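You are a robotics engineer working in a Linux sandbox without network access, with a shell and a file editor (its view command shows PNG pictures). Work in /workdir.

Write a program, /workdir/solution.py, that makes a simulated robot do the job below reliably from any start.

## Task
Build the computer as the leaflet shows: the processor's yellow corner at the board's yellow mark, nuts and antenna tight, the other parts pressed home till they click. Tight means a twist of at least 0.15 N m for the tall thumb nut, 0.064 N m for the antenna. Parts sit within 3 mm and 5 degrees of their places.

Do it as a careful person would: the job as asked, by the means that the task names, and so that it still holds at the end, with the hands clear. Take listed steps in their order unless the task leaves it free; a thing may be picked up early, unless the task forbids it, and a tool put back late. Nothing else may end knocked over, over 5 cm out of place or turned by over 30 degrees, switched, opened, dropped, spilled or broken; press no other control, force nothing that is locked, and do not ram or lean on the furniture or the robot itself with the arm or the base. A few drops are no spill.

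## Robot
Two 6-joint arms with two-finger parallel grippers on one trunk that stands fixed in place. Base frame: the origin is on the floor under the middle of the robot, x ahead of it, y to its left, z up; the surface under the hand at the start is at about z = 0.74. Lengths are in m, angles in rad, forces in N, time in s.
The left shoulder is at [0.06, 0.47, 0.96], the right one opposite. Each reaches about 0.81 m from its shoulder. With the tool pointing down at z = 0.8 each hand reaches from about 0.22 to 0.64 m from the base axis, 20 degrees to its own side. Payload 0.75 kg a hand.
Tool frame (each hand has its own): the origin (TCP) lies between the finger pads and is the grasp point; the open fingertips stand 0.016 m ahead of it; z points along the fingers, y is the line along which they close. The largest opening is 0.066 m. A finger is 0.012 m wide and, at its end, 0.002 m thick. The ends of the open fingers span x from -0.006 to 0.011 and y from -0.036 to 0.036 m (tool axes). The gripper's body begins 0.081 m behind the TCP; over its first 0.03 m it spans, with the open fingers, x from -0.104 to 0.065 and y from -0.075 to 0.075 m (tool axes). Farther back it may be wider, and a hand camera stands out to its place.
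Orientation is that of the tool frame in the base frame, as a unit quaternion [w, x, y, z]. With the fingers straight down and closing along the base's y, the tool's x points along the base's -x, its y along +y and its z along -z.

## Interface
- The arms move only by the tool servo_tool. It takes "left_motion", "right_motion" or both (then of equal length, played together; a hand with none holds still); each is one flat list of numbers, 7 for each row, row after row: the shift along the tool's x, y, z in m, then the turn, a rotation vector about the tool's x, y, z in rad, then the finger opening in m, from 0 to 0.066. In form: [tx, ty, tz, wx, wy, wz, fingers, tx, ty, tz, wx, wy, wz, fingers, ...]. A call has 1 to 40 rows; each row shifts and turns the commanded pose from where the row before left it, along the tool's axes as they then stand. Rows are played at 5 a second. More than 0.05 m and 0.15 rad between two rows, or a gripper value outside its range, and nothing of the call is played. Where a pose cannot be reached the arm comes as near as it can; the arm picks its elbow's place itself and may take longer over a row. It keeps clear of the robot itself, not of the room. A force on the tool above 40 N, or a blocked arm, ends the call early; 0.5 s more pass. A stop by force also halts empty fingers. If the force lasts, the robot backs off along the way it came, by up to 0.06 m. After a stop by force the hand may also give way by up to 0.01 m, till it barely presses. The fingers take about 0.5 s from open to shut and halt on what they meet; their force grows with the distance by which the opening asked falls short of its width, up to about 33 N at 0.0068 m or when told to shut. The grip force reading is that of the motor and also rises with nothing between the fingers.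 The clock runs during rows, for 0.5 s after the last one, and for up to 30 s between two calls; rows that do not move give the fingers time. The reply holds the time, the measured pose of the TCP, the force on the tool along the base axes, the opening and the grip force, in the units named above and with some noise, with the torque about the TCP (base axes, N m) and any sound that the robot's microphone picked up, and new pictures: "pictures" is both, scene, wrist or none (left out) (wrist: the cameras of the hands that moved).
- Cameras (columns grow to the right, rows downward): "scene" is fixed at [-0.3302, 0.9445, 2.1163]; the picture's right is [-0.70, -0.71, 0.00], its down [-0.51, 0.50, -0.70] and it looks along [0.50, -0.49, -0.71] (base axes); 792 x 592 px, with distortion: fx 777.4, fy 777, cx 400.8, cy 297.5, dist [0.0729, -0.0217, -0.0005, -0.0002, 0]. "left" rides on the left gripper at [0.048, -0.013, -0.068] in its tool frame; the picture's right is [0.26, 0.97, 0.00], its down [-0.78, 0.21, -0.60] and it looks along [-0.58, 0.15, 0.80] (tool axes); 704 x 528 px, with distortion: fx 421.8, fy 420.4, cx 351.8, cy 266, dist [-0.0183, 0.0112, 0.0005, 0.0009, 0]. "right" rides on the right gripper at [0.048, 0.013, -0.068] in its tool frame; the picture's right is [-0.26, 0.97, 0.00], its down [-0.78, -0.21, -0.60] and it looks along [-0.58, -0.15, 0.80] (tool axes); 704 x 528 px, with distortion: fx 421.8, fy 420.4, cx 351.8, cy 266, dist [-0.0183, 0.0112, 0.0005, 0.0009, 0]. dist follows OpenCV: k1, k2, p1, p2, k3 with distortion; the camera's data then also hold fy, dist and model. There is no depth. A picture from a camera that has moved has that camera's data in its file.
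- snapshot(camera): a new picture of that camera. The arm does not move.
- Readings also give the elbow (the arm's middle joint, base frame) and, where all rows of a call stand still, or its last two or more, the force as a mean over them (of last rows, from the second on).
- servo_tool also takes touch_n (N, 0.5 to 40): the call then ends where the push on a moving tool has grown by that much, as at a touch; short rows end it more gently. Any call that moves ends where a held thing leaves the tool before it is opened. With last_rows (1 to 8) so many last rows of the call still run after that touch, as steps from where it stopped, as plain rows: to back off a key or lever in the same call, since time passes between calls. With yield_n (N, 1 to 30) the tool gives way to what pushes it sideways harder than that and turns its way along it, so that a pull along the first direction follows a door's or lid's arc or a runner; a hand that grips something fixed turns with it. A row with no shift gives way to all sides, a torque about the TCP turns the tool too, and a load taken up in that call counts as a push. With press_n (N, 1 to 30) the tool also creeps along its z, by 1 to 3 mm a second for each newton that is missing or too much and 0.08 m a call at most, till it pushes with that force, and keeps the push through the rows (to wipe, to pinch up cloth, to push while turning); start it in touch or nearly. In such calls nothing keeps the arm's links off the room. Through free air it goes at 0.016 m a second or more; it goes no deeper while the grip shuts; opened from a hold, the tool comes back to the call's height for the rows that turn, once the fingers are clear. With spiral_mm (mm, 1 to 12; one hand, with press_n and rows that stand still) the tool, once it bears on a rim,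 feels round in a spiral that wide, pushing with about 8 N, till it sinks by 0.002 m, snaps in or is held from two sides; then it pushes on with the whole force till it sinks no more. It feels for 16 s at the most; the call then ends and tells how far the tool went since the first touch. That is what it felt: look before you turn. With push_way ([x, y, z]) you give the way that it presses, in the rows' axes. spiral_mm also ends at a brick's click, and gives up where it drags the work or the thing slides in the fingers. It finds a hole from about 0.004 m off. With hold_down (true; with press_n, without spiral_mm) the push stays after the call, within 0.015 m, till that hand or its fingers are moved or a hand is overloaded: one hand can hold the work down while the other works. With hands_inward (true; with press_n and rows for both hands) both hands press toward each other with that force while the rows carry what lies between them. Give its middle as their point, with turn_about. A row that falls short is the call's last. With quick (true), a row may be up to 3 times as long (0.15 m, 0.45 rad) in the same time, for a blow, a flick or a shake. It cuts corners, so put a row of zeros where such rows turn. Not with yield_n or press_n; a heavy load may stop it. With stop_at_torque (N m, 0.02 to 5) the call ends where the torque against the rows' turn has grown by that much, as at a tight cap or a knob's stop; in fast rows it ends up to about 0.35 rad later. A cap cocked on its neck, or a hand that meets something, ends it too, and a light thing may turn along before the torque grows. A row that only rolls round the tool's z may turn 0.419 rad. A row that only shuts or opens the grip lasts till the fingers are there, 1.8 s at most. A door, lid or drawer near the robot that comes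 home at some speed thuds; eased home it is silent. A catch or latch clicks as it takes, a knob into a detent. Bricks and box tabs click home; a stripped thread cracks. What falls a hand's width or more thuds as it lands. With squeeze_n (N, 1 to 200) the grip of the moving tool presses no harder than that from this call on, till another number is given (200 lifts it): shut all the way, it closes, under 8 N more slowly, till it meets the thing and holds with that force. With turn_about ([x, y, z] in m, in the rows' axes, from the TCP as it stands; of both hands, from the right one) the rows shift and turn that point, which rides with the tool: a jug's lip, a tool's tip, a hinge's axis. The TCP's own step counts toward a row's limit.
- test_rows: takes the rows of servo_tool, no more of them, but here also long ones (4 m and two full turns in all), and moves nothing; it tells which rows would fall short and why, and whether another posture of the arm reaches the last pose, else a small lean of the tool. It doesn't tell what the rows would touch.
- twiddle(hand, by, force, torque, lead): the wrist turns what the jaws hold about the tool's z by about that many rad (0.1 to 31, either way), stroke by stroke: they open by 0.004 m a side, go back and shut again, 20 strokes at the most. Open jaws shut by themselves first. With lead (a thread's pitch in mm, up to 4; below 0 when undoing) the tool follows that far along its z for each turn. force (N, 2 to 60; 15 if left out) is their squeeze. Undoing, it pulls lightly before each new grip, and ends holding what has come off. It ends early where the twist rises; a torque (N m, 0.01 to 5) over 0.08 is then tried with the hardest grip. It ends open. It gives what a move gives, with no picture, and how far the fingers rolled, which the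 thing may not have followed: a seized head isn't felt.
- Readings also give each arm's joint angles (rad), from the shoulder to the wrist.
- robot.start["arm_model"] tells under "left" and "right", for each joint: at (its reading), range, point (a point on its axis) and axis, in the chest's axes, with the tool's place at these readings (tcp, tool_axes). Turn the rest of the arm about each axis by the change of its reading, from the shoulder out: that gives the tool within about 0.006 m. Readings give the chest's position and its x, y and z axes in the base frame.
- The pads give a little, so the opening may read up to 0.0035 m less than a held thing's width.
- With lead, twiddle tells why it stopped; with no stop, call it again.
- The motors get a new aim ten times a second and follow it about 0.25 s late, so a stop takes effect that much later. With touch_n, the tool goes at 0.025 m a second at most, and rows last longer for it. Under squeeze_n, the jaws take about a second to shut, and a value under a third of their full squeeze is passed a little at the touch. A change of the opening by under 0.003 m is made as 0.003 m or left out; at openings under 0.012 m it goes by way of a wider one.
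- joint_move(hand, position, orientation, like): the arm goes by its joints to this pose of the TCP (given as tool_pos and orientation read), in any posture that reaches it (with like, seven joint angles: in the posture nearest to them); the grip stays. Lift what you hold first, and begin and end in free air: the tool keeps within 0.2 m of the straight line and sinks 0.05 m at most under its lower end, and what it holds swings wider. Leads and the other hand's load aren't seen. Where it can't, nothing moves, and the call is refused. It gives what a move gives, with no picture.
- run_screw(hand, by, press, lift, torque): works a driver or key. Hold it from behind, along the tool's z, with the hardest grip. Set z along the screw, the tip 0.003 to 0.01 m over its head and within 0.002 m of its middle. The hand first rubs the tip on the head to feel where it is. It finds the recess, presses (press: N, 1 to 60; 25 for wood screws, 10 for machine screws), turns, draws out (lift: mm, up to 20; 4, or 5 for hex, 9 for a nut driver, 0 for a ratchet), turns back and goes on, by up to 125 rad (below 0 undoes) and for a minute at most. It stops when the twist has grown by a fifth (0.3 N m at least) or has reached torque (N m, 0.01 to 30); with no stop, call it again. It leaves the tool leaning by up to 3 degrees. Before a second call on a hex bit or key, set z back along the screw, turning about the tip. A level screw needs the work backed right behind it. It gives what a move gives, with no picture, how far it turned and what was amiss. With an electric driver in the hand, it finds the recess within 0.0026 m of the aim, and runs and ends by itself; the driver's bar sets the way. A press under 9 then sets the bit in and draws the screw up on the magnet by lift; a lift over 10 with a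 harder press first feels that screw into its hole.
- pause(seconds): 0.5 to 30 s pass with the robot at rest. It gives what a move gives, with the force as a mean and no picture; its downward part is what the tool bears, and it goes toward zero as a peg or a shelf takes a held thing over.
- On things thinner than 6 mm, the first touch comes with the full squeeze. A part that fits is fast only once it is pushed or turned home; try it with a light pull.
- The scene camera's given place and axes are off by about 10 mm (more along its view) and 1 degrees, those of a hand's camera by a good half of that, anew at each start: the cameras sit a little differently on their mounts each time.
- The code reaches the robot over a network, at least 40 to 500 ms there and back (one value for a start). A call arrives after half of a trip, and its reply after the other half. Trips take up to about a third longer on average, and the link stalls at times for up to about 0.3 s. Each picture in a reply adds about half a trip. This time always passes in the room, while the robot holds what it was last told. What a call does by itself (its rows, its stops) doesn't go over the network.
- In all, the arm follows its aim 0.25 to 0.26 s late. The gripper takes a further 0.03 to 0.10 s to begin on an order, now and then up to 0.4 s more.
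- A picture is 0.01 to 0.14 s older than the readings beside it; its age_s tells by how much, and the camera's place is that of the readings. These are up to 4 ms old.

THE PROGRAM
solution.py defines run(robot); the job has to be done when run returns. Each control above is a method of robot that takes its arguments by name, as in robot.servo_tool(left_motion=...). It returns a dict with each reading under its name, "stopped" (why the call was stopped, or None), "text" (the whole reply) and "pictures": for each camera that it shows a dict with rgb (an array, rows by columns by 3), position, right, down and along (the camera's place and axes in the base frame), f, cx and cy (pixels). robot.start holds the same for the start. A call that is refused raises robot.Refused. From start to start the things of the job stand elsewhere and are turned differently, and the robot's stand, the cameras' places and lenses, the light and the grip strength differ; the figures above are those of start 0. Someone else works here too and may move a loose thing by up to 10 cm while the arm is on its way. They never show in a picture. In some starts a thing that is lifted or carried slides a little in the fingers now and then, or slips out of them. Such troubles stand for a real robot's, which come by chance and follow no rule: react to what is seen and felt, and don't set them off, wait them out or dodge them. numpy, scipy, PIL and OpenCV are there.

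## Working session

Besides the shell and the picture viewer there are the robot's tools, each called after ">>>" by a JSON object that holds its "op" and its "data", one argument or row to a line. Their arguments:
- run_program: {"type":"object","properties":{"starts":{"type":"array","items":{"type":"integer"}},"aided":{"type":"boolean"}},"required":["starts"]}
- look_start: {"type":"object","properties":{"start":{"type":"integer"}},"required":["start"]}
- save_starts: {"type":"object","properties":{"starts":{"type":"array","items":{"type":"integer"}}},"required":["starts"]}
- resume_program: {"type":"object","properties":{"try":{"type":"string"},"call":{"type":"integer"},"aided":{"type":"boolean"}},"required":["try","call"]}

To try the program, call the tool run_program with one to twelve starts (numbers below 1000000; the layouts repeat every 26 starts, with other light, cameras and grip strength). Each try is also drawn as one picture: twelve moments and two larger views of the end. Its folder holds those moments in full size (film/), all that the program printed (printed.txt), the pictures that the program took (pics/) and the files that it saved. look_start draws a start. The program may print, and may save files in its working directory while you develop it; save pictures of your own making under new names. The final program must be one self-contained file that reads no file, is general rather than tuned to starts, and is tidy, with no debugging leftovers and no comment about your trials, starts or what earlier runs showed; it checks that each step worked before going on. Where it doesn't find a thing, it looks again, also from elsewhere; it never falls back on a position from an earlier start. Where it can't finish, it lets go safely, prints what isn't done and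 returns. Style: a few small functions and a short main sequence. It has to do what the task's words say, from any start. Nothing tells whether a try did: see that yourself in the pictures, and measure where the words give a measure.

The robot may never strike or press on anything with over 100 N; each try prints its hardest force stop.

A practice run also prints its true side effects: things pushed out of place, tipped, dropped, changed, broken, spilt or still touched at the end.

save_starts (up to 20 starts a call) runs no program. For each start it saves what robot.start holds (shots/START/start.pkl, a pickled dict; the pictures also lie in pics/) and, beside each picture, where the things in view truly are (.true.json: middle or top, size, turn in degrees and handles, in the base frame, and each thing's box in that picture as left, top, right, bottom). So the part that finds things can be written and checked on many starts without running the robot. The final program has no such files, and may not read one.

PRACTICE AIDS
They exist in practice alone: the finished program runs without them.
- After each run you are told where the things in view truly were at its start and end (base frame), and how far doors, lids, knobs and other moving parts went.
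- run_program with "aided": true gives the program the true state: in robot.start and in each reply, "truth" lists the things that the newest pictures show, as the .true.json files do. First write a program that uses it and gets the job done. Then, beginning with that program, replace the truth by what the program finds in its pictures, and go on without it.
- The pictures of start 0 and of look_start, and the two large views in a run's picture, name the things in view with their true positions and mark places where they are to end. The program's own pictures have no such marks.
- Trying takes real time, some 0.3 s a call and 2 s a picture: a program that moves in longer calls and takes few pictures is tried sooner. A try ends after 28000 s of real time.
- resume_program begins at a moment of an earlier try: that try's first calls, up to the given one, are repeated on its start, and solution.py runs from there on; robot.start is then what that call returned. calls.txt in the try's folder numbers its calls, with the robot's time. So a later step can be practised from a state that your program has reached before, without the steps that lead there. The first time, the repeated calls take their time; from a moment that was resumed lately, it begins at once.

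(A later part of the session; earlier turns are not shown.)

```bash
cd /workdir && wc -l src/*.py dev/*.py && cat src/a_geometry.py src/b_solids.py src/c_parts.py
```

```text
    81 src/a_geometry.py
    83 src/b_solids.py
   135 src/c_parts.py
   234 src/d_vision.py
    89 src/e_belief.py
   166 src/f_arms.py
   109 src/g_moves.py
   112 src/h_desk.py
    96 src/i_finding.py
   209 src/j_taking.py
   122 src/k_fitting.py
    57 src/l_main.py
    23 dev/ba0.py
    31 dev/base0.py
    42 dev/base1.py
    31 dev/cal0.py
    22 dev/cal1.py
    22 dev/cal2.py
    13 dev/cam.py
    67 dev/debug.py
     5 dev/dry.py
     6 dev/ed.py
    30 dev/fake.py
    20 dev/fing0.py
    14 dev/fr.py
     8 dev/fr2.py
    12 dev/fr3.py
     8 dev/ims.py
    31 dev/kin.py
    26 dev/lay.py
    69 dev/lib.py
    16 dev/make.py
    36 dev/mboard.py
     9 dev/mboard2.py
    17 dev/mboard3.py
    33 dev/mfing.py
    48 dev/mpart.py
     5 dev/p4.py
     9 dev/p5.py
     8 dev/pics.py
    13 dev/plan_plot.py
    11 dev/plot.py
    19 dev/reach0.py
    20 dev/refit.py
    22 dev/setup0.py
    14 dev/sheet.py
    11 dev/steps.py
    15 dev/t.py
     9 dev/t2.py
    10 dev/world.py
    44 dev/x1.py
    24 dev/x10.py
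    21 dev/x11.py
     5 dev/x12.py
    29 dev/x2.py
    33 dev/x3.py
    16 dev/x4.py
    11 dev/x5.py
    20 dev/x6.py
    20 dev/x7.py
     4 dev/x8.py
     7 dev/x9.py
  2532 total
"""Builds the toy computer of the leaflet with two soft arms and their hand cameras.

Every part, the board and the fingers are known as 3D shapes. Fitting their edges to the hand
camera's pictures tells where a part stands, how it sits in the fingers and where its seat is.
"""
import copy
import itertools

import cv2
import numpy as np
from scipy.spatial.transform import Rotation

MM, DEG = 1e-3, np.pi / 180
TABLE_Z = 0.74
X, Y, Z = np.eye(3)
norm = np.linalg.norm


# ---------------------------------------------------------------- poses

def rot(vector):
    return cv2.Rodrigues(np.asarray(vector, float))[0]


def rotvec(R):
    return Rotation.from_matrix(R[:3, :3]).as_rotvec()


def pose(R=np.eye(3), p=(0, 0, 0)):
    T = np.eye(4)
    T[:3, :3], T[:3, 3] = R, p
    return T


def shift(x=0.0, y=0.0, z=0.0):
    return pose(p=(x, y, z))


def turn(axis, angle):
    return pose(rot(axis * angle))


def inv(T):
    return pose(T[:3, :3].T, -T[:3, :3].T @ T[:3, 3])


def apply(T, points):
    return np.asarray(points) @ T[:3, :3].T + T[:3, 3]


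def twist_of(T):
    return np.r_[T[:3, 3], rotvec(T)]


def moved(T, twist):
    """T shifted and turned along its own axes."""
    return T @ pose(rot(twist[3:]), twist[:3])


def adjoint(T):
    """Maps a small twist in T's own axes to the same motion in the axes that T is given in."""
    R, p = T[:3, :3], T[:3, 3]
    return np.block([[R, np.cross(p, R.T).T], [np.zeros((3, 3)), R]])


def yaw_of(T):
    return np.arctan2(T[1, 0] - T[0, 1], T[0, 0] + T[1, 1])


def on_table(x, y, yaw, z=0.0):
    return shift(x, y, TABLE_Z + z) @ turn(Z, yaw)


def wrap(angle, period=2 * np.pi):
    return (angle + period / 2) % period - period / 2


def spread(mm, degrees):
    """Standard deviations of a twist, one column for each of its six ways."""
    return np.diag(np.r_[np.ones(3) * mm * MM, np.ones(3) * degrees * DEG])


# ---------------------------------------------------------------- shapes

class Solid:
    """A convex piece between two rings of corners (mm), with a colour."""

    def __init__(self, lower, upper, colour, sharp=True):
        lower, upper = np.array(lower, float) * MM, np.array(upper, float) * MM
        n = len(lower)
        ring, after = np.arange(n), (np.arange(n) + 1) % n
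        self.corners, self.colour, self.sharp = np.r_[lower, upper], np.array(colour, float), sharp
        sides = np.cross(upper[after] - lower, upper - lower[after])
        caps = [np.cross(c - c[0], c[after] - c[0]).sum(0) for c in (lower, upper)]
        normals = np.r_[sides, caps]
        middles = np.r_[(lower + upper + lower[after] + upper[after]) / 4, [lower.mean(0), upper.mean(0)]]
        normals *= np.sign(np.sum(normals * (middles - self.corners.mean(0)), 1))[:, None]
        self.normals = normals / norm(normals, axis=1)[:, None]
        self.offsets = np.sum(self.normals * middles, 1)
        self.edges = self.corners[np.r_[np.c_[ring, after], np.c_[ring, after] + n, np.c_[after, after + n]]]
        self.edge_faces = np.r_[np.c_[ring, ring * 0 + n], np.c_[ring, ring * 0 + n + 1], np.c_[ring, after]]

    def placed(self, T):
        twin = copy.copy(self)
        twin.corners, twin.edges, twin.normals = apply(T, self.corners), apply(T, self.edges), self.normals @ T[:3, :3].T
        twin.offsets = self.offsets + twin.normals @ T[:3, 3]
        return twin


def prism(outline, z, colour, taper=1.0, sharp=True):
    outline = np.array(outline, float)
    top = outline.mean(0) + (outline - outline.mean(0)) * taper
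    return Solid([(*p, z[0]) for p in outline], [(*p, z[1]) for p in top], colour, sharp)


def box(x, y, z, colour, sharp=True):
    """Each extent is a pair (from, to), or a half size about zero."""
    x, y = [(-e, e) if np.isscalar(e) else e for e in (x, y)]
    return prism([(x[0], y[0]), (x[1], y[0]), (x[1], y[1]), (x[0], y[1])], z, colour, sharp=sharp)


def post(x, y, radius, z, colour, taper=1.0, sides=20, sharp=True):
    a = np.arange(sides) * 2 * np.pi / sides
    return prism(np.c_[x + radius * np.cos(a), y + radius * np.sin(a)], z, colour, taper, sharp)


def frame(x, y, inner, outer, z, colour, floor=None):
    """Four walls round a pocket, whose bottom may have a colour of its own."""
    (a, b), (c, d) = inner, outer
    pieces = [((-c, -a), (-d, d)), ((a, c), (-d, d)), ((-a, a), (-d, -b)), ((-a, a), (b, d))]
    walls = [box(np.add(u, x), np.add(v, y), z, colour) for u, v in pieces]
    return walls + ([box((x - a, x + a), (y - b, y + b), (z[0], z[1] - 2.5), floor, False)] if floor else [])


def pierced(x, radius, half, z, colour, sides=16):
    """A plate with a round hole in its middle."""
    a = np.arange(sides + 1) * 2 * np.pi / sides
    rays = np.c_[np.cos(a), np.sin(a)]
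    inner, outer = rays * radius + (x, 0), rays / np.abs(rays).max(1)[:, None] * half + (x, 0)
    return [prism([inner[k], outer[k], outer[k + 1], inner[k + 1]], z, colour) for k in range(sides)]


class Shape:
    """Solids that move together."""

    def __init__(self, solids):
        self.solids = solids
        self.first_face = first = np.cumsum([0] + [len(s.normals) for s in solids])[:-1]
        self.corners = np.concatenate([s.corners for s in solids])
        self.first_corner = np.cumsum([0] + [len(s.corners) for s in solids])[:-1]
        self.normals = np.concatenate([s.normals for s in solids])
        self.offsets = np.concatenate([s.offsets for s in solids])
        self.edges = np.concatenate([s.edges for s in solids])
        self.edge_faces = np.concatenate([s.edge_faces + k for s, k in zip(solids, first)])
        self.sharp = np.concatenate([[s.sharp] * len(s.edges) for s in solids])
        a, b = self.normals[self.edge_faces.T]
        self.smooth = np.sum(a * b, 1) > 0.8
        self.low, self.high = self.corners.min(0), self.corners.max(0)


    def distance(self, points):
        """How far points lie outside the shape, at least."""
        beyond = points @ self.normals.T - self.offsets
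        return np.maximum.reduceat(beyond, self.first_face, 1).min(1)


# ---------------------------------------------------------------- the kit (mm; x away from the robot, y left)

TABLE, GREEN, GOLD, CREAM = (160, 192, 218), (50, 112, 76), (182, 155, 65), (235, 238, 225)
RED, WHITE, GREY, BLUE = (160, 58, 52), (215, 222, 222), (175, 190, 197), (53, 102, 175)
YELLOW, TRAY, CAGE, STEEL = (215, 190, 68), (78, 82, 88), (140, 150, 160), (195, 198, 200)
BLACK, BRASS, COPPER, ORANGE = (50, 53, 58), (115, 95, 35), (120, 72, 45), (185, 108, 55)
TEAL, PURPLE, SHROUD, DARK = (50, 145, 157), (112, 70, 175), (75, 82, 93), (22, 24, 26)
ALLOY = (160, 163, 163)
DECK, PCB, STUD = 10.5, 20.0, 46.0


def tint(colour, factor):
    return tuple(np.multiply(colour, factor))


def slot(x, y, inner, outer, colour):
    return frame(x, y, inner, outer, (PCB, PCB + 6.8), colour, tint(colour, 0.5))


def board():
    solids = [box((-169.4, 79.2), (-181.4, 117.2), (3, DECK), TRAY), box((-162.6, 72.4), (-118.3, 109.6), (PCB - 0.3, PCB), GREEN),
              *frame(0, 0, (21, 21), (25, 25), (PCB, 25.5), CREAM), box(21, 21, (PCB, 22.6), tint(CREAM, 0.85)),
              box(18, 18, (22.6, 22.7), GOLD), prism([(-18.7, 35.2), (-35.2, 35.2), (-35.2, 18.7)], (PCB, PCB + 0.1), YELLOW),
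              *slot(-90, 20, (2.6, 45.1), (4.55, 48.4), GREY), *slot(-150, 35, (2.6, 17.6), (4.55, 20.9), BLUE),
              *frame(-122, -96.1, (31.5, 11.7), (35, 13.9), (PCB, 22.5), BLACK),
              *frame(-80.1, -155, (2.8, 6.5), (7.9, 12), (DECK, 22.5), STEEL, DARK),
              post(-140.1, -155, 5.85, (DECK, 20.6), BRASS, sides=6), post(-140.1, -155, 2.85, (20.6, 27.8), BRASS)]
    for s in (-1, 1):
        solids += slot(-2.1, 58 * s, (66, 2.55), (69.3, 4.55), WHITE) + slot(-2.1, 81 * s, (66, 2.55), (69.3, 4.55), RED)
        solids += [post(STUD * s, 0, 4.95, (PCB, 28), tint(GREEN, 0.8)), post(STUD * s, 0, 4.95, (28, 28.1), STEEL),
                   post(STUD * s, 0, 3, (28.1, 42), STEEL)]
        solids += frame(19.9, -151.4 + 15.5 * s, (35.6, 4.6), (41.9, 12), (DECK, 32.7), CAGE, DARK)
    return solids + [box((-22, 61.8), (-155, -147.8), (DECK, 32.7), CAGE)]


def processor():
    return [box(18, 18, (0, 1.5), GOLD, False), box(20, 20, (1.5, 2.75), GREEN), box(16.6, 16.6, (2.75, 5.4), GREEN, False),
            box(16.6, 16.6, (5.4, 5.5), ALLOY), prism([(-14.9, 14.9), (-4.6, 14.9), (-14.9, 4.6)], (6, 6.05), YELLOW)]


def pedestal():
    return [box(25, 25, (0, 3.8), TRAY), box(12, 12, (3.8, 16), tint(TRAY, 0.7), False)]


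def cooler():
    solids = [box(28, 28, (0, 5.2), COPPER), box(26, 26, (5.2, 5.7), tint(COPPER, 0.5), False)]
    solids += [box(28, (y - 0.75, y + 0.75), (5.2, 28), ALLOY, abs(y) > 22) for y in np.linspace(-27.25, 27.25, 15)]
    for s in (-1, 1):
        solids += pierced(STUD * s, 3.9, (10, 11), (0, 3), ALLOY) + [box((28 * s, 36 * s), 11, (0, 3), ALLOY)]
    return solids


def nut():
    return [post(0, 0, 5.95, (0, 29.3), BLACK), post(0, 0, 10.45, (29.3, 39.1), BLACK), post(0, 0, 10.45, (39.1, 40), BLACK, 0.91),
            post(0, 0, 3.2, (40, 40.05), DARK)]


def fan():
    return [box(28, 28, (0, 15.5), BLACK), post(0, 0, 23, (15.5, 16), ORANGE, sharp=False)]


def memory(colour):
    low, thick, near, far, under, over = F(6), 3.45, 5, 55, 20.3, 27.2
    labels = [box((near * s, far * s), thick + 0.15, (under, over), BLACK) for s in (-1, 1)]
    return [box(64.5, 0.8, (0, low), GOLD), box(66.2, thick, (low, 36), colour)] + labels


def drive():
    return [box(35, 4, (0, 100), TEAL)]


def flash():
    plug = F(12.5)
    return [box(2.25, 6, (0, plug), STEEL), box(4.2, 9.2, (plug, 52), YELLOW)]


def antenna():
    collar, knee, rod = 12.3, 53, 6.7
    return [post(0, 0, 7.3, (0, collar), BRASS), post(0, 0, rod, (collar, knee), BLACK),
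            post(0, 0, rod, (knee, 93), BLACK, 0.6)]


def heat_sink():
    base, fin = 6, 1.05
    fins = [box(31, (y - fin, y + fin), (base, 16), PURPLE) for y in np.linspace(fin - 11, 11 - fin, 5)]
    return fins + [box(31, 11, (0, base), PURPLE), box(30, 10, (base, 14), tint(PURPLE, 0.4), False)]


def graphics_card():
    low, front, back, end, under, over = F(7), -26, -3, 80, F(9), 73
    radius, apart, height = 29, 38, 39.5
    fans = [post(0, 0, radius, (0, 0.05), DARK, sides=28).placed(shift(front * MM, apart * s * MM, height * MM) @ turn(Y, -np.pi / 2)) for s in (-1, 1)]
    return fans + [box(0.8, 44, (0, low), GOLD), box(1.0, 80, (low, 75), tint(GREEN, 0.5)), box((front, back), end, (under, over), SHROUD)]


def sound_card():
    low, thick, end, under, over = F(7), 3.7, 34.5, F(18), 47.3
    return [box(0.8, 17, (0, low), GOLD), box(1.1, 50, (low, 56), BLUE), box(thick, end, (under, over), BLUE)]


def rack(x, y, height):
    return [box(x, y, (0, height), TRAY)]


def memory_rack():
    return rack(75, 75, 20)


def drive_rack():
    return rack(43, 50, 22)


def holder():
    return rack(18, 55, 15)


def card_rack():
    return rack(55, 90, 26)


def hand(gap):
    """Fingers, rail, cameras and wrist in the tool frame."""
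    def strut(tip, knee, y, z):
        rings = ((tip, (0, 1.8), 17.6), (knee, y, z))
        return [[(x[0], y[0], z), (x[0], y[1], z), (x[1], y[1], z), (x[1], y[0], z)] for x, y, z in rings]

    pieces = [(*strut((8.5, 2), (19.55, 9.95), (4.9, 27), -39), True), (*strut((-1.3, 3), (-25, -9.3), (6.4, 23.5), -48), True)]
    for knuckle in ([(19, -36.5), (25, -45), (27.5, -51), (27, -57), (21, -60), (10, -42)],
                    [(-22, -40), (-30, -51), (-30, -57), (-21, -60), (-8, -46)], [(-21, -58), (21, -58), (21, -82), (-21, -82)]):
        pieces.append(([(x, 5, z) for x, z in knuckle], [(x, 25, z) for x, z in knuckle], False))
    fingers = [Solid(*(np.array([a, b]) + (0, gap / MM / 2, 0)) * (1, s, 1), DARK, sharp) for a, b, sharp in pieces for s in (-1, 1)]
    body = [((-30, 24), 75, (-115, -81)), ((-104, -30), 25, (-160, -96)), ((-35, 35), 35, (-215, -115)), ((24, 62), 25, (-100, -86))]
    return fingers + [box(*extents, DARK, False) for extents in body]
```

```bash
cd /workdir && cat src/d_vision.py src/e_belief.py
```

```text
# ---------------------------------------------------------------- seeing

CHROMA = 2.0 * np.eye(3) - 1.0 / 3


class View:
    """One picture without its distortion. T is the camera's pose in the base frame."""

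    def __init__(self, picture, T, gain=1.0, camera=None):
        self.T, self.camera = T, camera
        self.f, self.c = np.array([picture["f"], picture["fy"]]), np.array([picture["cx"], picture["cy"]])
        K = np.array([[self.f[0], 0, self.c[0]], [0, self.f[1], self.c[1]], [0, 0, 1]])
        self.size = np.array(picture["rgb"].shape[1::-1])
        maps = cv2.initUndistortRectifyMap(K, np.array(picture["dist"], float), None, K, tuple(self.size), cv2.CV_32F)
        rgb = cv2.remap(np.float32(picture["rgb"]), *maps, cv2.INTER_CUBIC, borderMode=cv2.BORDER_REPLICATE)
        self.rgb = np.float32(rgb * gain)
        self.blurs = {}

    def blurred(self, sigma):
        if sigma not in self.blurs:
            self.blurs[sigma] = cv2.GaussianBlur(self.rgb, (0, 0), sigma) @ np.float32(CHROMA)
        return self.blurs[sigma]

    def sample(self, pixels, sigma):
        flat = np.float32(pixels.reshape(len(pixels), -1, 2))
        colours = cv2.remap(self.blurred(sigma), flat, None, cv2.INTER_LINEAR, borderMode=cv2.BORDER_REPLICATE)
        return colours.reshape(*pixels.shape[:-1], 3)

    def pixels(self, points):
        """Where points given in the camera's axes appear."""
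        return points[..., :2] / np.maximum(points[..., 2:], 1e-3) * self.f + self.c

    def rays(self, pixels):
        return np.c_[(pixels - self.c) / self.f, np.ones(len(pixels))]

    def ground(self, pixels, height):
        """Where pixels lie on a level plane that far above the table."""
        rays = self.rays(pixels) @ self.T[:3, :3].T
        return self.T[:3, 3] + rays * ((TABLE_Z + height - self.T[2, 3]) / np.minimum(rays[:, 2], -1e-3))[:, None]

    def inside(self, pixels, margin=4):
        return np.all((pixels > margin) & (pixels < self.size - 1 - margin), -1)


def render(view, scene, pixels):
    """Nearness (1 / depth), colour and owner of what `scene`, pairs of shape and pose, shows at pixels."""
    rays = view.rays(pixels)
    near, owner = np.zeros(len(rays)), np.full(len(rays), -1)
    colour = np.tile(np.array(TABLE, float), (len(rays), 1))
    u, v = np.ascontiguousarray(pixels.T)
    for index, (shape, T) in enumerate(scene):
        C = inv(view.T) @ T
        eye, corners = inv(C)[:3, 3], apply(C, shape.corners)
        seen = view.pixels(corners)
        low, high = np.minimum.reduceat(seen, shape.first_corner), np.maximum.reduceat(seen, shape.first_corner)
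        shown = np.maximum.reduceat(corners[:, 2], shape.first_corner) > 0
        shown &= np.all((high > pixels.min(0)) & (low < pixels.max(0)), 1)
        for k in np.flatnonzero(shown):
            solid = shape.solids[k]
            mine = np.flatnonzero((u > low[k, 0]) & (u < high[k, 0]) & (v > low[k, 1]) & (v < high[k, 1]))
            room = solid.offsets - solid.normals @ eye
            front = room < 0
            if not len(mine) or not front.any():
                continue
            w = (solid.normals @ C[:3, :3].T / room[:, None]) @ rays[mine].T
            enter = w[front].min(0)
            hit = enter > np.maximum(w[~front].max(0), near[mine])
            up = (solid.normals[front] @ T[2, :3])[w[front][:, hit].argmin(0)]
            near[mine[hit]], owner[mine[hit]] = enter[hit], index
            colour[mine[hit]] = solid.colour * (0.68 + 0.32 * np.maximum(up, -0.5))[:, None]
    return near, colour, owner


class Edges:
    """Points on the visible edges of the first body of a scene, with the step in colour expected across them."""

    def __init__(self, view, scene, spacing=4.0, most=900, margin=4):
        shape, T = scene[0]
        C = inv(view.T) @ T
        facing = (shape.offsets < shape.normals @ inv(C)[:3, 3])[shape.edge_faces].sum(1)
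        ends = apply(C, shape.edges)
        ids = np.flatnonzero(shape.sharp & (facing > 0) & ~(shape.smooth & (facing == 2)))
        depth = np.maximum(ends[ids, :, 2].mean(1), 0.04)
        length = norm(ends[ids, 1] - ends[ids, 0], axis=1) / depth * view.f[0]
        count = np.clip(np.round(length / spacing), length > 1.5, 150).astype(int)
        along = (np.arange(count.sum()) - np.repeat(np.cumsum(count) - count, count) + 0.5) / np.repeat(count, count)
        ids = np.repeat(ids, count)
        way = ends[ids, 1] - ends[ids, 0]
        points = ends[ids, 0] + way * along[:, None]
        pixels = view.pixels(points)
        tangent = view.pixels(points + way * 1e-3) - pixels
        across = tangent[:, ::-1] * (-1, 1) / (norm(tangent, axis=1)[:, None] + 1e-12)
        keep = np.flatnonzero((points[:, 2] > 0.015) & view.inside(pixels, margin))
        step = np.zeros((len(points), 3))
        if len(keep):
            p, a = pixels[keep], across[keep]
            near, colour, owner = render(view, scene, np.r_[p, p + 1.2 * a, p - 1.2 * a])
            near, colour, owner = near.reshape(3, -1), colour.reshape(3, -1, 3), owner.reshape(3, -1)
            step[keep] = (colour[1] - colour[2]) @ CHROMA
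            clear = (near[0] * (points[keep, 2] - 0.2 * MM) < 1) & np.any(owner[1:] == 0, 0)
            keep = keep[clear & (norm(step[keep], axis=1) > 0.15 * colour[1:].mean((0, 2)) + 12)]
        if len(keep) > most:
            keep = keep[np.linspace(0, len(keep) - 1, most).astype(int)]
        self.points, self.across, self.step = apply(inv(C), points[keep]), across[keep], step[keep]
        self.ids, self.along, self.count = ids[keep], along[keep], len(keep)

    def response(self, change):
        """How well changes in colour (edge points first, colour last) agree with the expected steps."""
        size = norm(self.step, axis=1)
        along = np.einsum("n...c,nc->n...", change, np.float32(self.step / size[:, None]))
        agreement = along / (np.sqrt(np.einsum("...c,...c", change, change)) + 4)
        return (along.T / size).T * np.abs(agreement)

    def flow(self, view, C):
        """Pixels of the points with the body at C in the camera's axes, and their change per twist."""
        points = apply(C, self.points)
        n = self.across * view.f / points[:, 2:]
        pull = np.c_[n, -np.sum(n * points[:, :2], 1) / points[:, 2]] @ C[:3, :3]
        return view.pixels(points), np.c_[pull, np.cross(self.points, pull)]

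    def match(self, view, pixels, reach):
        """Distance across each edge to the best step in the picture, and how good that step is."""
        offsets = np.arange(-reach - 1.5, reach + 1.6, 0.5)
        line = view.sample(pixels[:, None] + self.across[:, None] * offsets[:, None], 0.7)
        offsets, score = offsets[2:-2], self.response(line[:, 4:] - line[:, :-4])
        left, middle, right = score[:, :-2], score[:, 1:-1], score[:, 2:]
        peaks = np.clip(middle / 0.22, 0, 1) * (middle >= left) * (middle > right)
        best = np.argmax((peaks + 0.3 * middle * (peaks > 0)) * np.exp(-0.5 * (offsets[1:-1] / reach) ** 2), 1)
        left, middle, right, peaks = [a[np.arange(self.count), best] for a in (left, middle, right, peaks)]
        fine = 0.25 * (left - right) / np.minimum(left - 2 * middle + right, -1e-6)
        return offsets[1:-1][best] + np.clip(fine, -0.25, 0.25), peaks * view.inside(pixels)


def search(view, scene, freedom, tries=1200):
    """The pose, within the spread `freedom` about its present one, at which the first body's edges fit best."""
    T, rng = scene[0][1], np.random.default_rng(0)
    edges = Edges(view, scene, 5.0, 220, -30)
    if edges.count < 10:
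        return T
    C = inv(view.T) @ T
    sways, ways = np.linalg.svd(edges.flow(view, C)[1] @ freedom / np.sqrt(edges.count), full_matrices=False)[1:]
    if norm(sways) < 1.2:
        return T
    freedom, pool, scale, width = freedom @ ways.T, np.zeros((1, 6)), np.ones(6), np.clip(norm(sways) / 3, 1.0, 12)
    while True:
        pool = np.r_[pool, pool[rng.integers(len(pool), size=tries)] + rng.normal(size=(tries, 6)) * scale * (sways > 0.5)]
        twists = pool @ freedom.T
        turned = C[:3, :3] @ Rotation.from_rotvec(twists[:, 3:]).as_matrix()
        points = (edges.points @ turned.reshape(-1, 3).T).reshape(edges.count, -1, 3) + apply(C, twists[:, :3])
        pixels, across = view.pixels(points), edges.across[:, None] * max(width, 1.2)
        sigma = max(0.7, round(width * 0.6))
        change = view.sample(pixels + across, sigma) - view.sample(pixels - across, sigma)
        score = np.clip(edges.response(change) / 0.4, -0.3, 1).mean(0) - 0.003 * np.sum(pool ** 2, 1)
        pool = pool[np.argsort(-score)[:20]]
        if width < 0.9:
            return moved(T, freedom @ pool[0])
        scale = np.minimum(0.6, 1.2 * width / (sways + 1e-6))
        width, tries = width * 0.65, max(400, tries // 2)


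def refine(view, scene, freedom, prior):
    """Fits the first body of the scene, which may leave `prior` by the twist freedom @ u with u ~ N(0, 1).

    Gives the share of its edge points that fit, their number, u and the covariance of u.
    """
    u = np.linalg.solve(freedom, twist_of(inv(prior) @ scene[0][1]))
    for step, reach in enumerate((4, 2.5, 1.5, 1.5)):
        edges = Edges(view, scene) if step % 2 == 0 else edges
        if not edges.count:
            return 0.0, 0, u, np.eye(6)
        pixels, flow = edges.flow(view, inv(view.T) @ scene[0][1])
        (distance, good), J, du = edges.match(view, pixels, reach), flow @ freedom, 0 * u
        for _ in range(6):
            weight = 0.5 * good / (1 + ((distance - J @ du) / (0.45 * reach)) ** 2) ** 2
            normal = J.T @ (J * weight[:, None]) + np.eye(6)
            du = np.linalg.solve(normal, J.T @ (weight * distance) - u)
        u = u + du
        scene[0] = (scene[0][0], moved(prior, freedom @ u))
    return np.mean(good * (np.abs(distance) < 1.2)), edges.count, u, np.linalg.inv(normal)


def hues(rgb):
    """Colours in units in which about 1 is a clear difference, whatever the shade."""
    total = rgb.sum(-1) + 60
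    return np.stack([np.log(total) / 0.4, (rgb[..., 0] - rgb[..., 1]) / total / 0.05, (rgb[..., 1] - rgb[..., 2]) / total / 0.05], -1)


def likeness(seen, expected):
    size = 1 + 0.2 * norm(expected[..., 1:], axis=-1)
    return np.exp(-0.5 * np.sum((seen - expected) ** 2, -1) / size ** 2)


def stencil(view, shape, T):
    """Points (in its own axes) that show a shape and the table round it, their hues and their weights."""
    corners = view.pixels(apply(inv(view.T) @ T, shape.corners))
    low, high = corners.min(0), corners.max(0)
    grid = np.stack(np.meshgrid(*np.linspace(low - 0.2 * (high - low), high + 0.2 * (high - low), 22).T), -1).reshape(-1, 2)
    near, colour, owner = render(view, [(shape, T)], grid)
    on = owner == 0
    points = np.where(on[:, None], apply(view.T, view.rays(grid) / np.maximum(near, 1e-3)[:, None]), view.ground(grid, 0))
    round_it = cv2.dilate(np.uint8(on).reshape(22, 22), np.ones((5, 5))).ravel() > on
    kind = np.unique(np.round(hues(colour) / 2), axis=0, return_inverse=True)[1].ravel()
    weight = on / np.sqrt(np.bincount(kind)[kind])
    weight = 0.7 * weight / max(weight.sum(), 1e-9) + 0.3 * round_it / max(round_it.sum(), 1)
    keep = np.flatnonzero(weight)[::2]
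    return apply(inv(T), points[keep]), hues(colour[keep]), weight[keep] / weight[keep].sum()


def spot(view, shape, yaws, scene, count=3):
    """The likeliest poses of a shape on the table by the colours of a picture, where `scene` hides nothing."""
    step = np.clip(np.min((shape.high - shape.low)[:2]) / 7, 4 * MM, 16 * MM)
    places = np.stack(np.meshgrid(np.arange(0.2, 0.9, step), np.arange(-0.7, 0.7, step), TABLE_Z), -1).reshape(-1, 3)
    pixels = view.pixels(apply(inv(view.T), places + (shape.high + shape.low) * Z / 2))
    places, pixels = places[view.inside(pixels)], pixels[view.inside(pixels)]
    colours = hues(cv2.GaussianBlur(view.rgb, (0, 0), 1.0))
    busy = cv2.dilate(np.uint8(likeness(colours, hues(np.array(TABLE))) < 0.6), np.ones((7, 7)))
    places = places[busy[tuple(np.int32(pixels).T[::-1])] > 0]
    grid = np.stack(np.meshgrid(*[np.arange(0, n, 4.0) for n in view.size]), -1)
    free = render(view, scene, grid.reshape(-1, 2))[2].reshape(grid.shape[:2]) < 0
    colours[..., 0] += 99 * (cv2.resize(np.uint8(free), tuple(view.size), interpolation=cv2.INTER_NEAREST) == 0)
    cells, found = np.unique(np.round(places / 0.25), axis=0, return_inverse=True)[1].ravel(), []
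    for here in (places[cells == k] for k in np.unique(cells)):
        for yaw in yaws:
            points, expected, weight = stencil(view, shape, on_table(*here.mean(0)[:2], yaw))
            pixels = view.pixels(apply(inv(view.T), points @ rot(Z * yaw).T) + (here @ view.T[:3, :3])[:, None])
            seen = cv2.remap(colours, np.float32(pixels), None, cv2.INTER_NEAREST, borderValue=99)
            score = (likeness(seen, np.float32(expected)) + 0.35 * (seen[..., 0] > 90)) @ weight
            found += [(score[k], *here[k, :2], yaw) for k in np.argsort(-score)[:30]]
    best = []
    for score, x, y, yaw in sorted(found, reverse=True):
        if len(best) < count and all(norm((x, y) - T[:2, 3]) > 4 * step or abs(wrap(yaw - yaw_of(T))) > 1 for _, T in best):
            best.append((score, on_table(x, y, yaw)))
    return best


# ---------------------------------------------------------------- what is known, and how well

def planar(mm, degrees):
    return spread(np.array([mm, mm, 0]), np.array([0, 0, degrees]))


class Body:
    """Something rigid whose pose `local` in the frame of its parent is estimated."""

    def __init__(self, world, name, solids=None):
        self.world, self.name, self.shape = world, name, solids and Shape(solids)
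        self.parent = self.local = None
        self.slots = slice(len(world.cov), len(world.cov) + 6)
        world.cov = np.pad(world.cov, (0, 6))
        world.bodies.append(self)

    def put(self, parent, local, doubt):
        self.parent, self.local = parent, local
        self.world.cov[self.slots], self.world.cov[:, self.slots] = 0, 0
        self.loosen(doubt)

    def loosen(self, doubt):
        self.world.cov[self.slots, self.slots] += doubt @ doubt.T

    def doubts(self):
        """By how much it may have moved since it was last seen: as a rule, and at worst."""
        return [spread(0, 0)]

    def correct(self, change):
        self.local = moved(self.local, change)

    def known(self):
        return self.local is not None and (self.parent is None or self.parent.known())

    def pose(self):
        return self.parent.pose() @ self.local if self.parent else self.local

    def jacobian(self):
        """Its twist, in its own axes, for a change of the whole estimate."""
        J = adjoint(inv(self.local)) @ self.parent.jacobian() if self.parent else np.zeros((6, len(self.world.cov)))
        J[:, self.slots] += np.eye(6)
        return J

    def family(self):
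        """The body and what stands in it or is held by it."""
        return [self] + [b for b in self.world.bodies if b.parent is self and b.shape]

    def whole(self):
        return Shape(self.shape.solids + [s.placed(b.local) for b in self.family()[1:] for s in b.shape.solids])


class World:
    """A Kalman filter over the poses of all things, the arms' joint errors and the cameras' mounts."""

    def __init__(self):
        self.bodies, self.cov = [], np.zeros((0, 0))

    def scene(self, without=()):
        return [(b.shape, b.pose()) for b in self.bodies if b.shape and b.known() and b not in without]

    def measure(self, view, body, doubt):
        """Searches a picture for a body that may have moved by `doubt`; gives the share of its edges that fit, and the news."""
        view.T, T, cov = view.camera.pose(), body.pose(), self.cov.copy()
        cov[body.slots, body.slots] += doubt @ doubt.T
        scene = [(body.whole(), T)] + self.scene(body.family())
        J = body.jacobian() - adjoint(inv(T) @ view.T) @ view.camera.jacobian()
        freedom = np.linalg.cholesky(J @ cov @ J.T + spread(0.1, 0.04) ** 2)
        scene[0] = (scene[0][0], search(view, scene, freedom))
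        share, count, u, left = refine(view, scene, freedom, T)
        DEBUG(view, scene, body, share, count, u)
        gain = np.linalg.solve(freedom, J @ cov).T
        return share * (count >= 20 and norm(u) < 6), gain @ u, cov - gain @ (np.eye(6) - left) @ gain.T

    def fit(self, view, body, doubts=None, least=0.35):
        """Learns from where a body's edges lie in a picture; gives the share of them that fit, or 0."""
        best = (0.0,)
        for doubt in body.doubts() if doubts is None else doubts:
            if best[0] < 0.65:
                trial = self.measure(view, body, doubt)
                best = trial if trial[0] > 1.15 * best[0] else best
        if best[0] < least:
            return 0.0
        share, change, self.cov = best
        for b in self.bodies:
            if b.local is not None:
                b.correct(change[b.slots])
        return share
```

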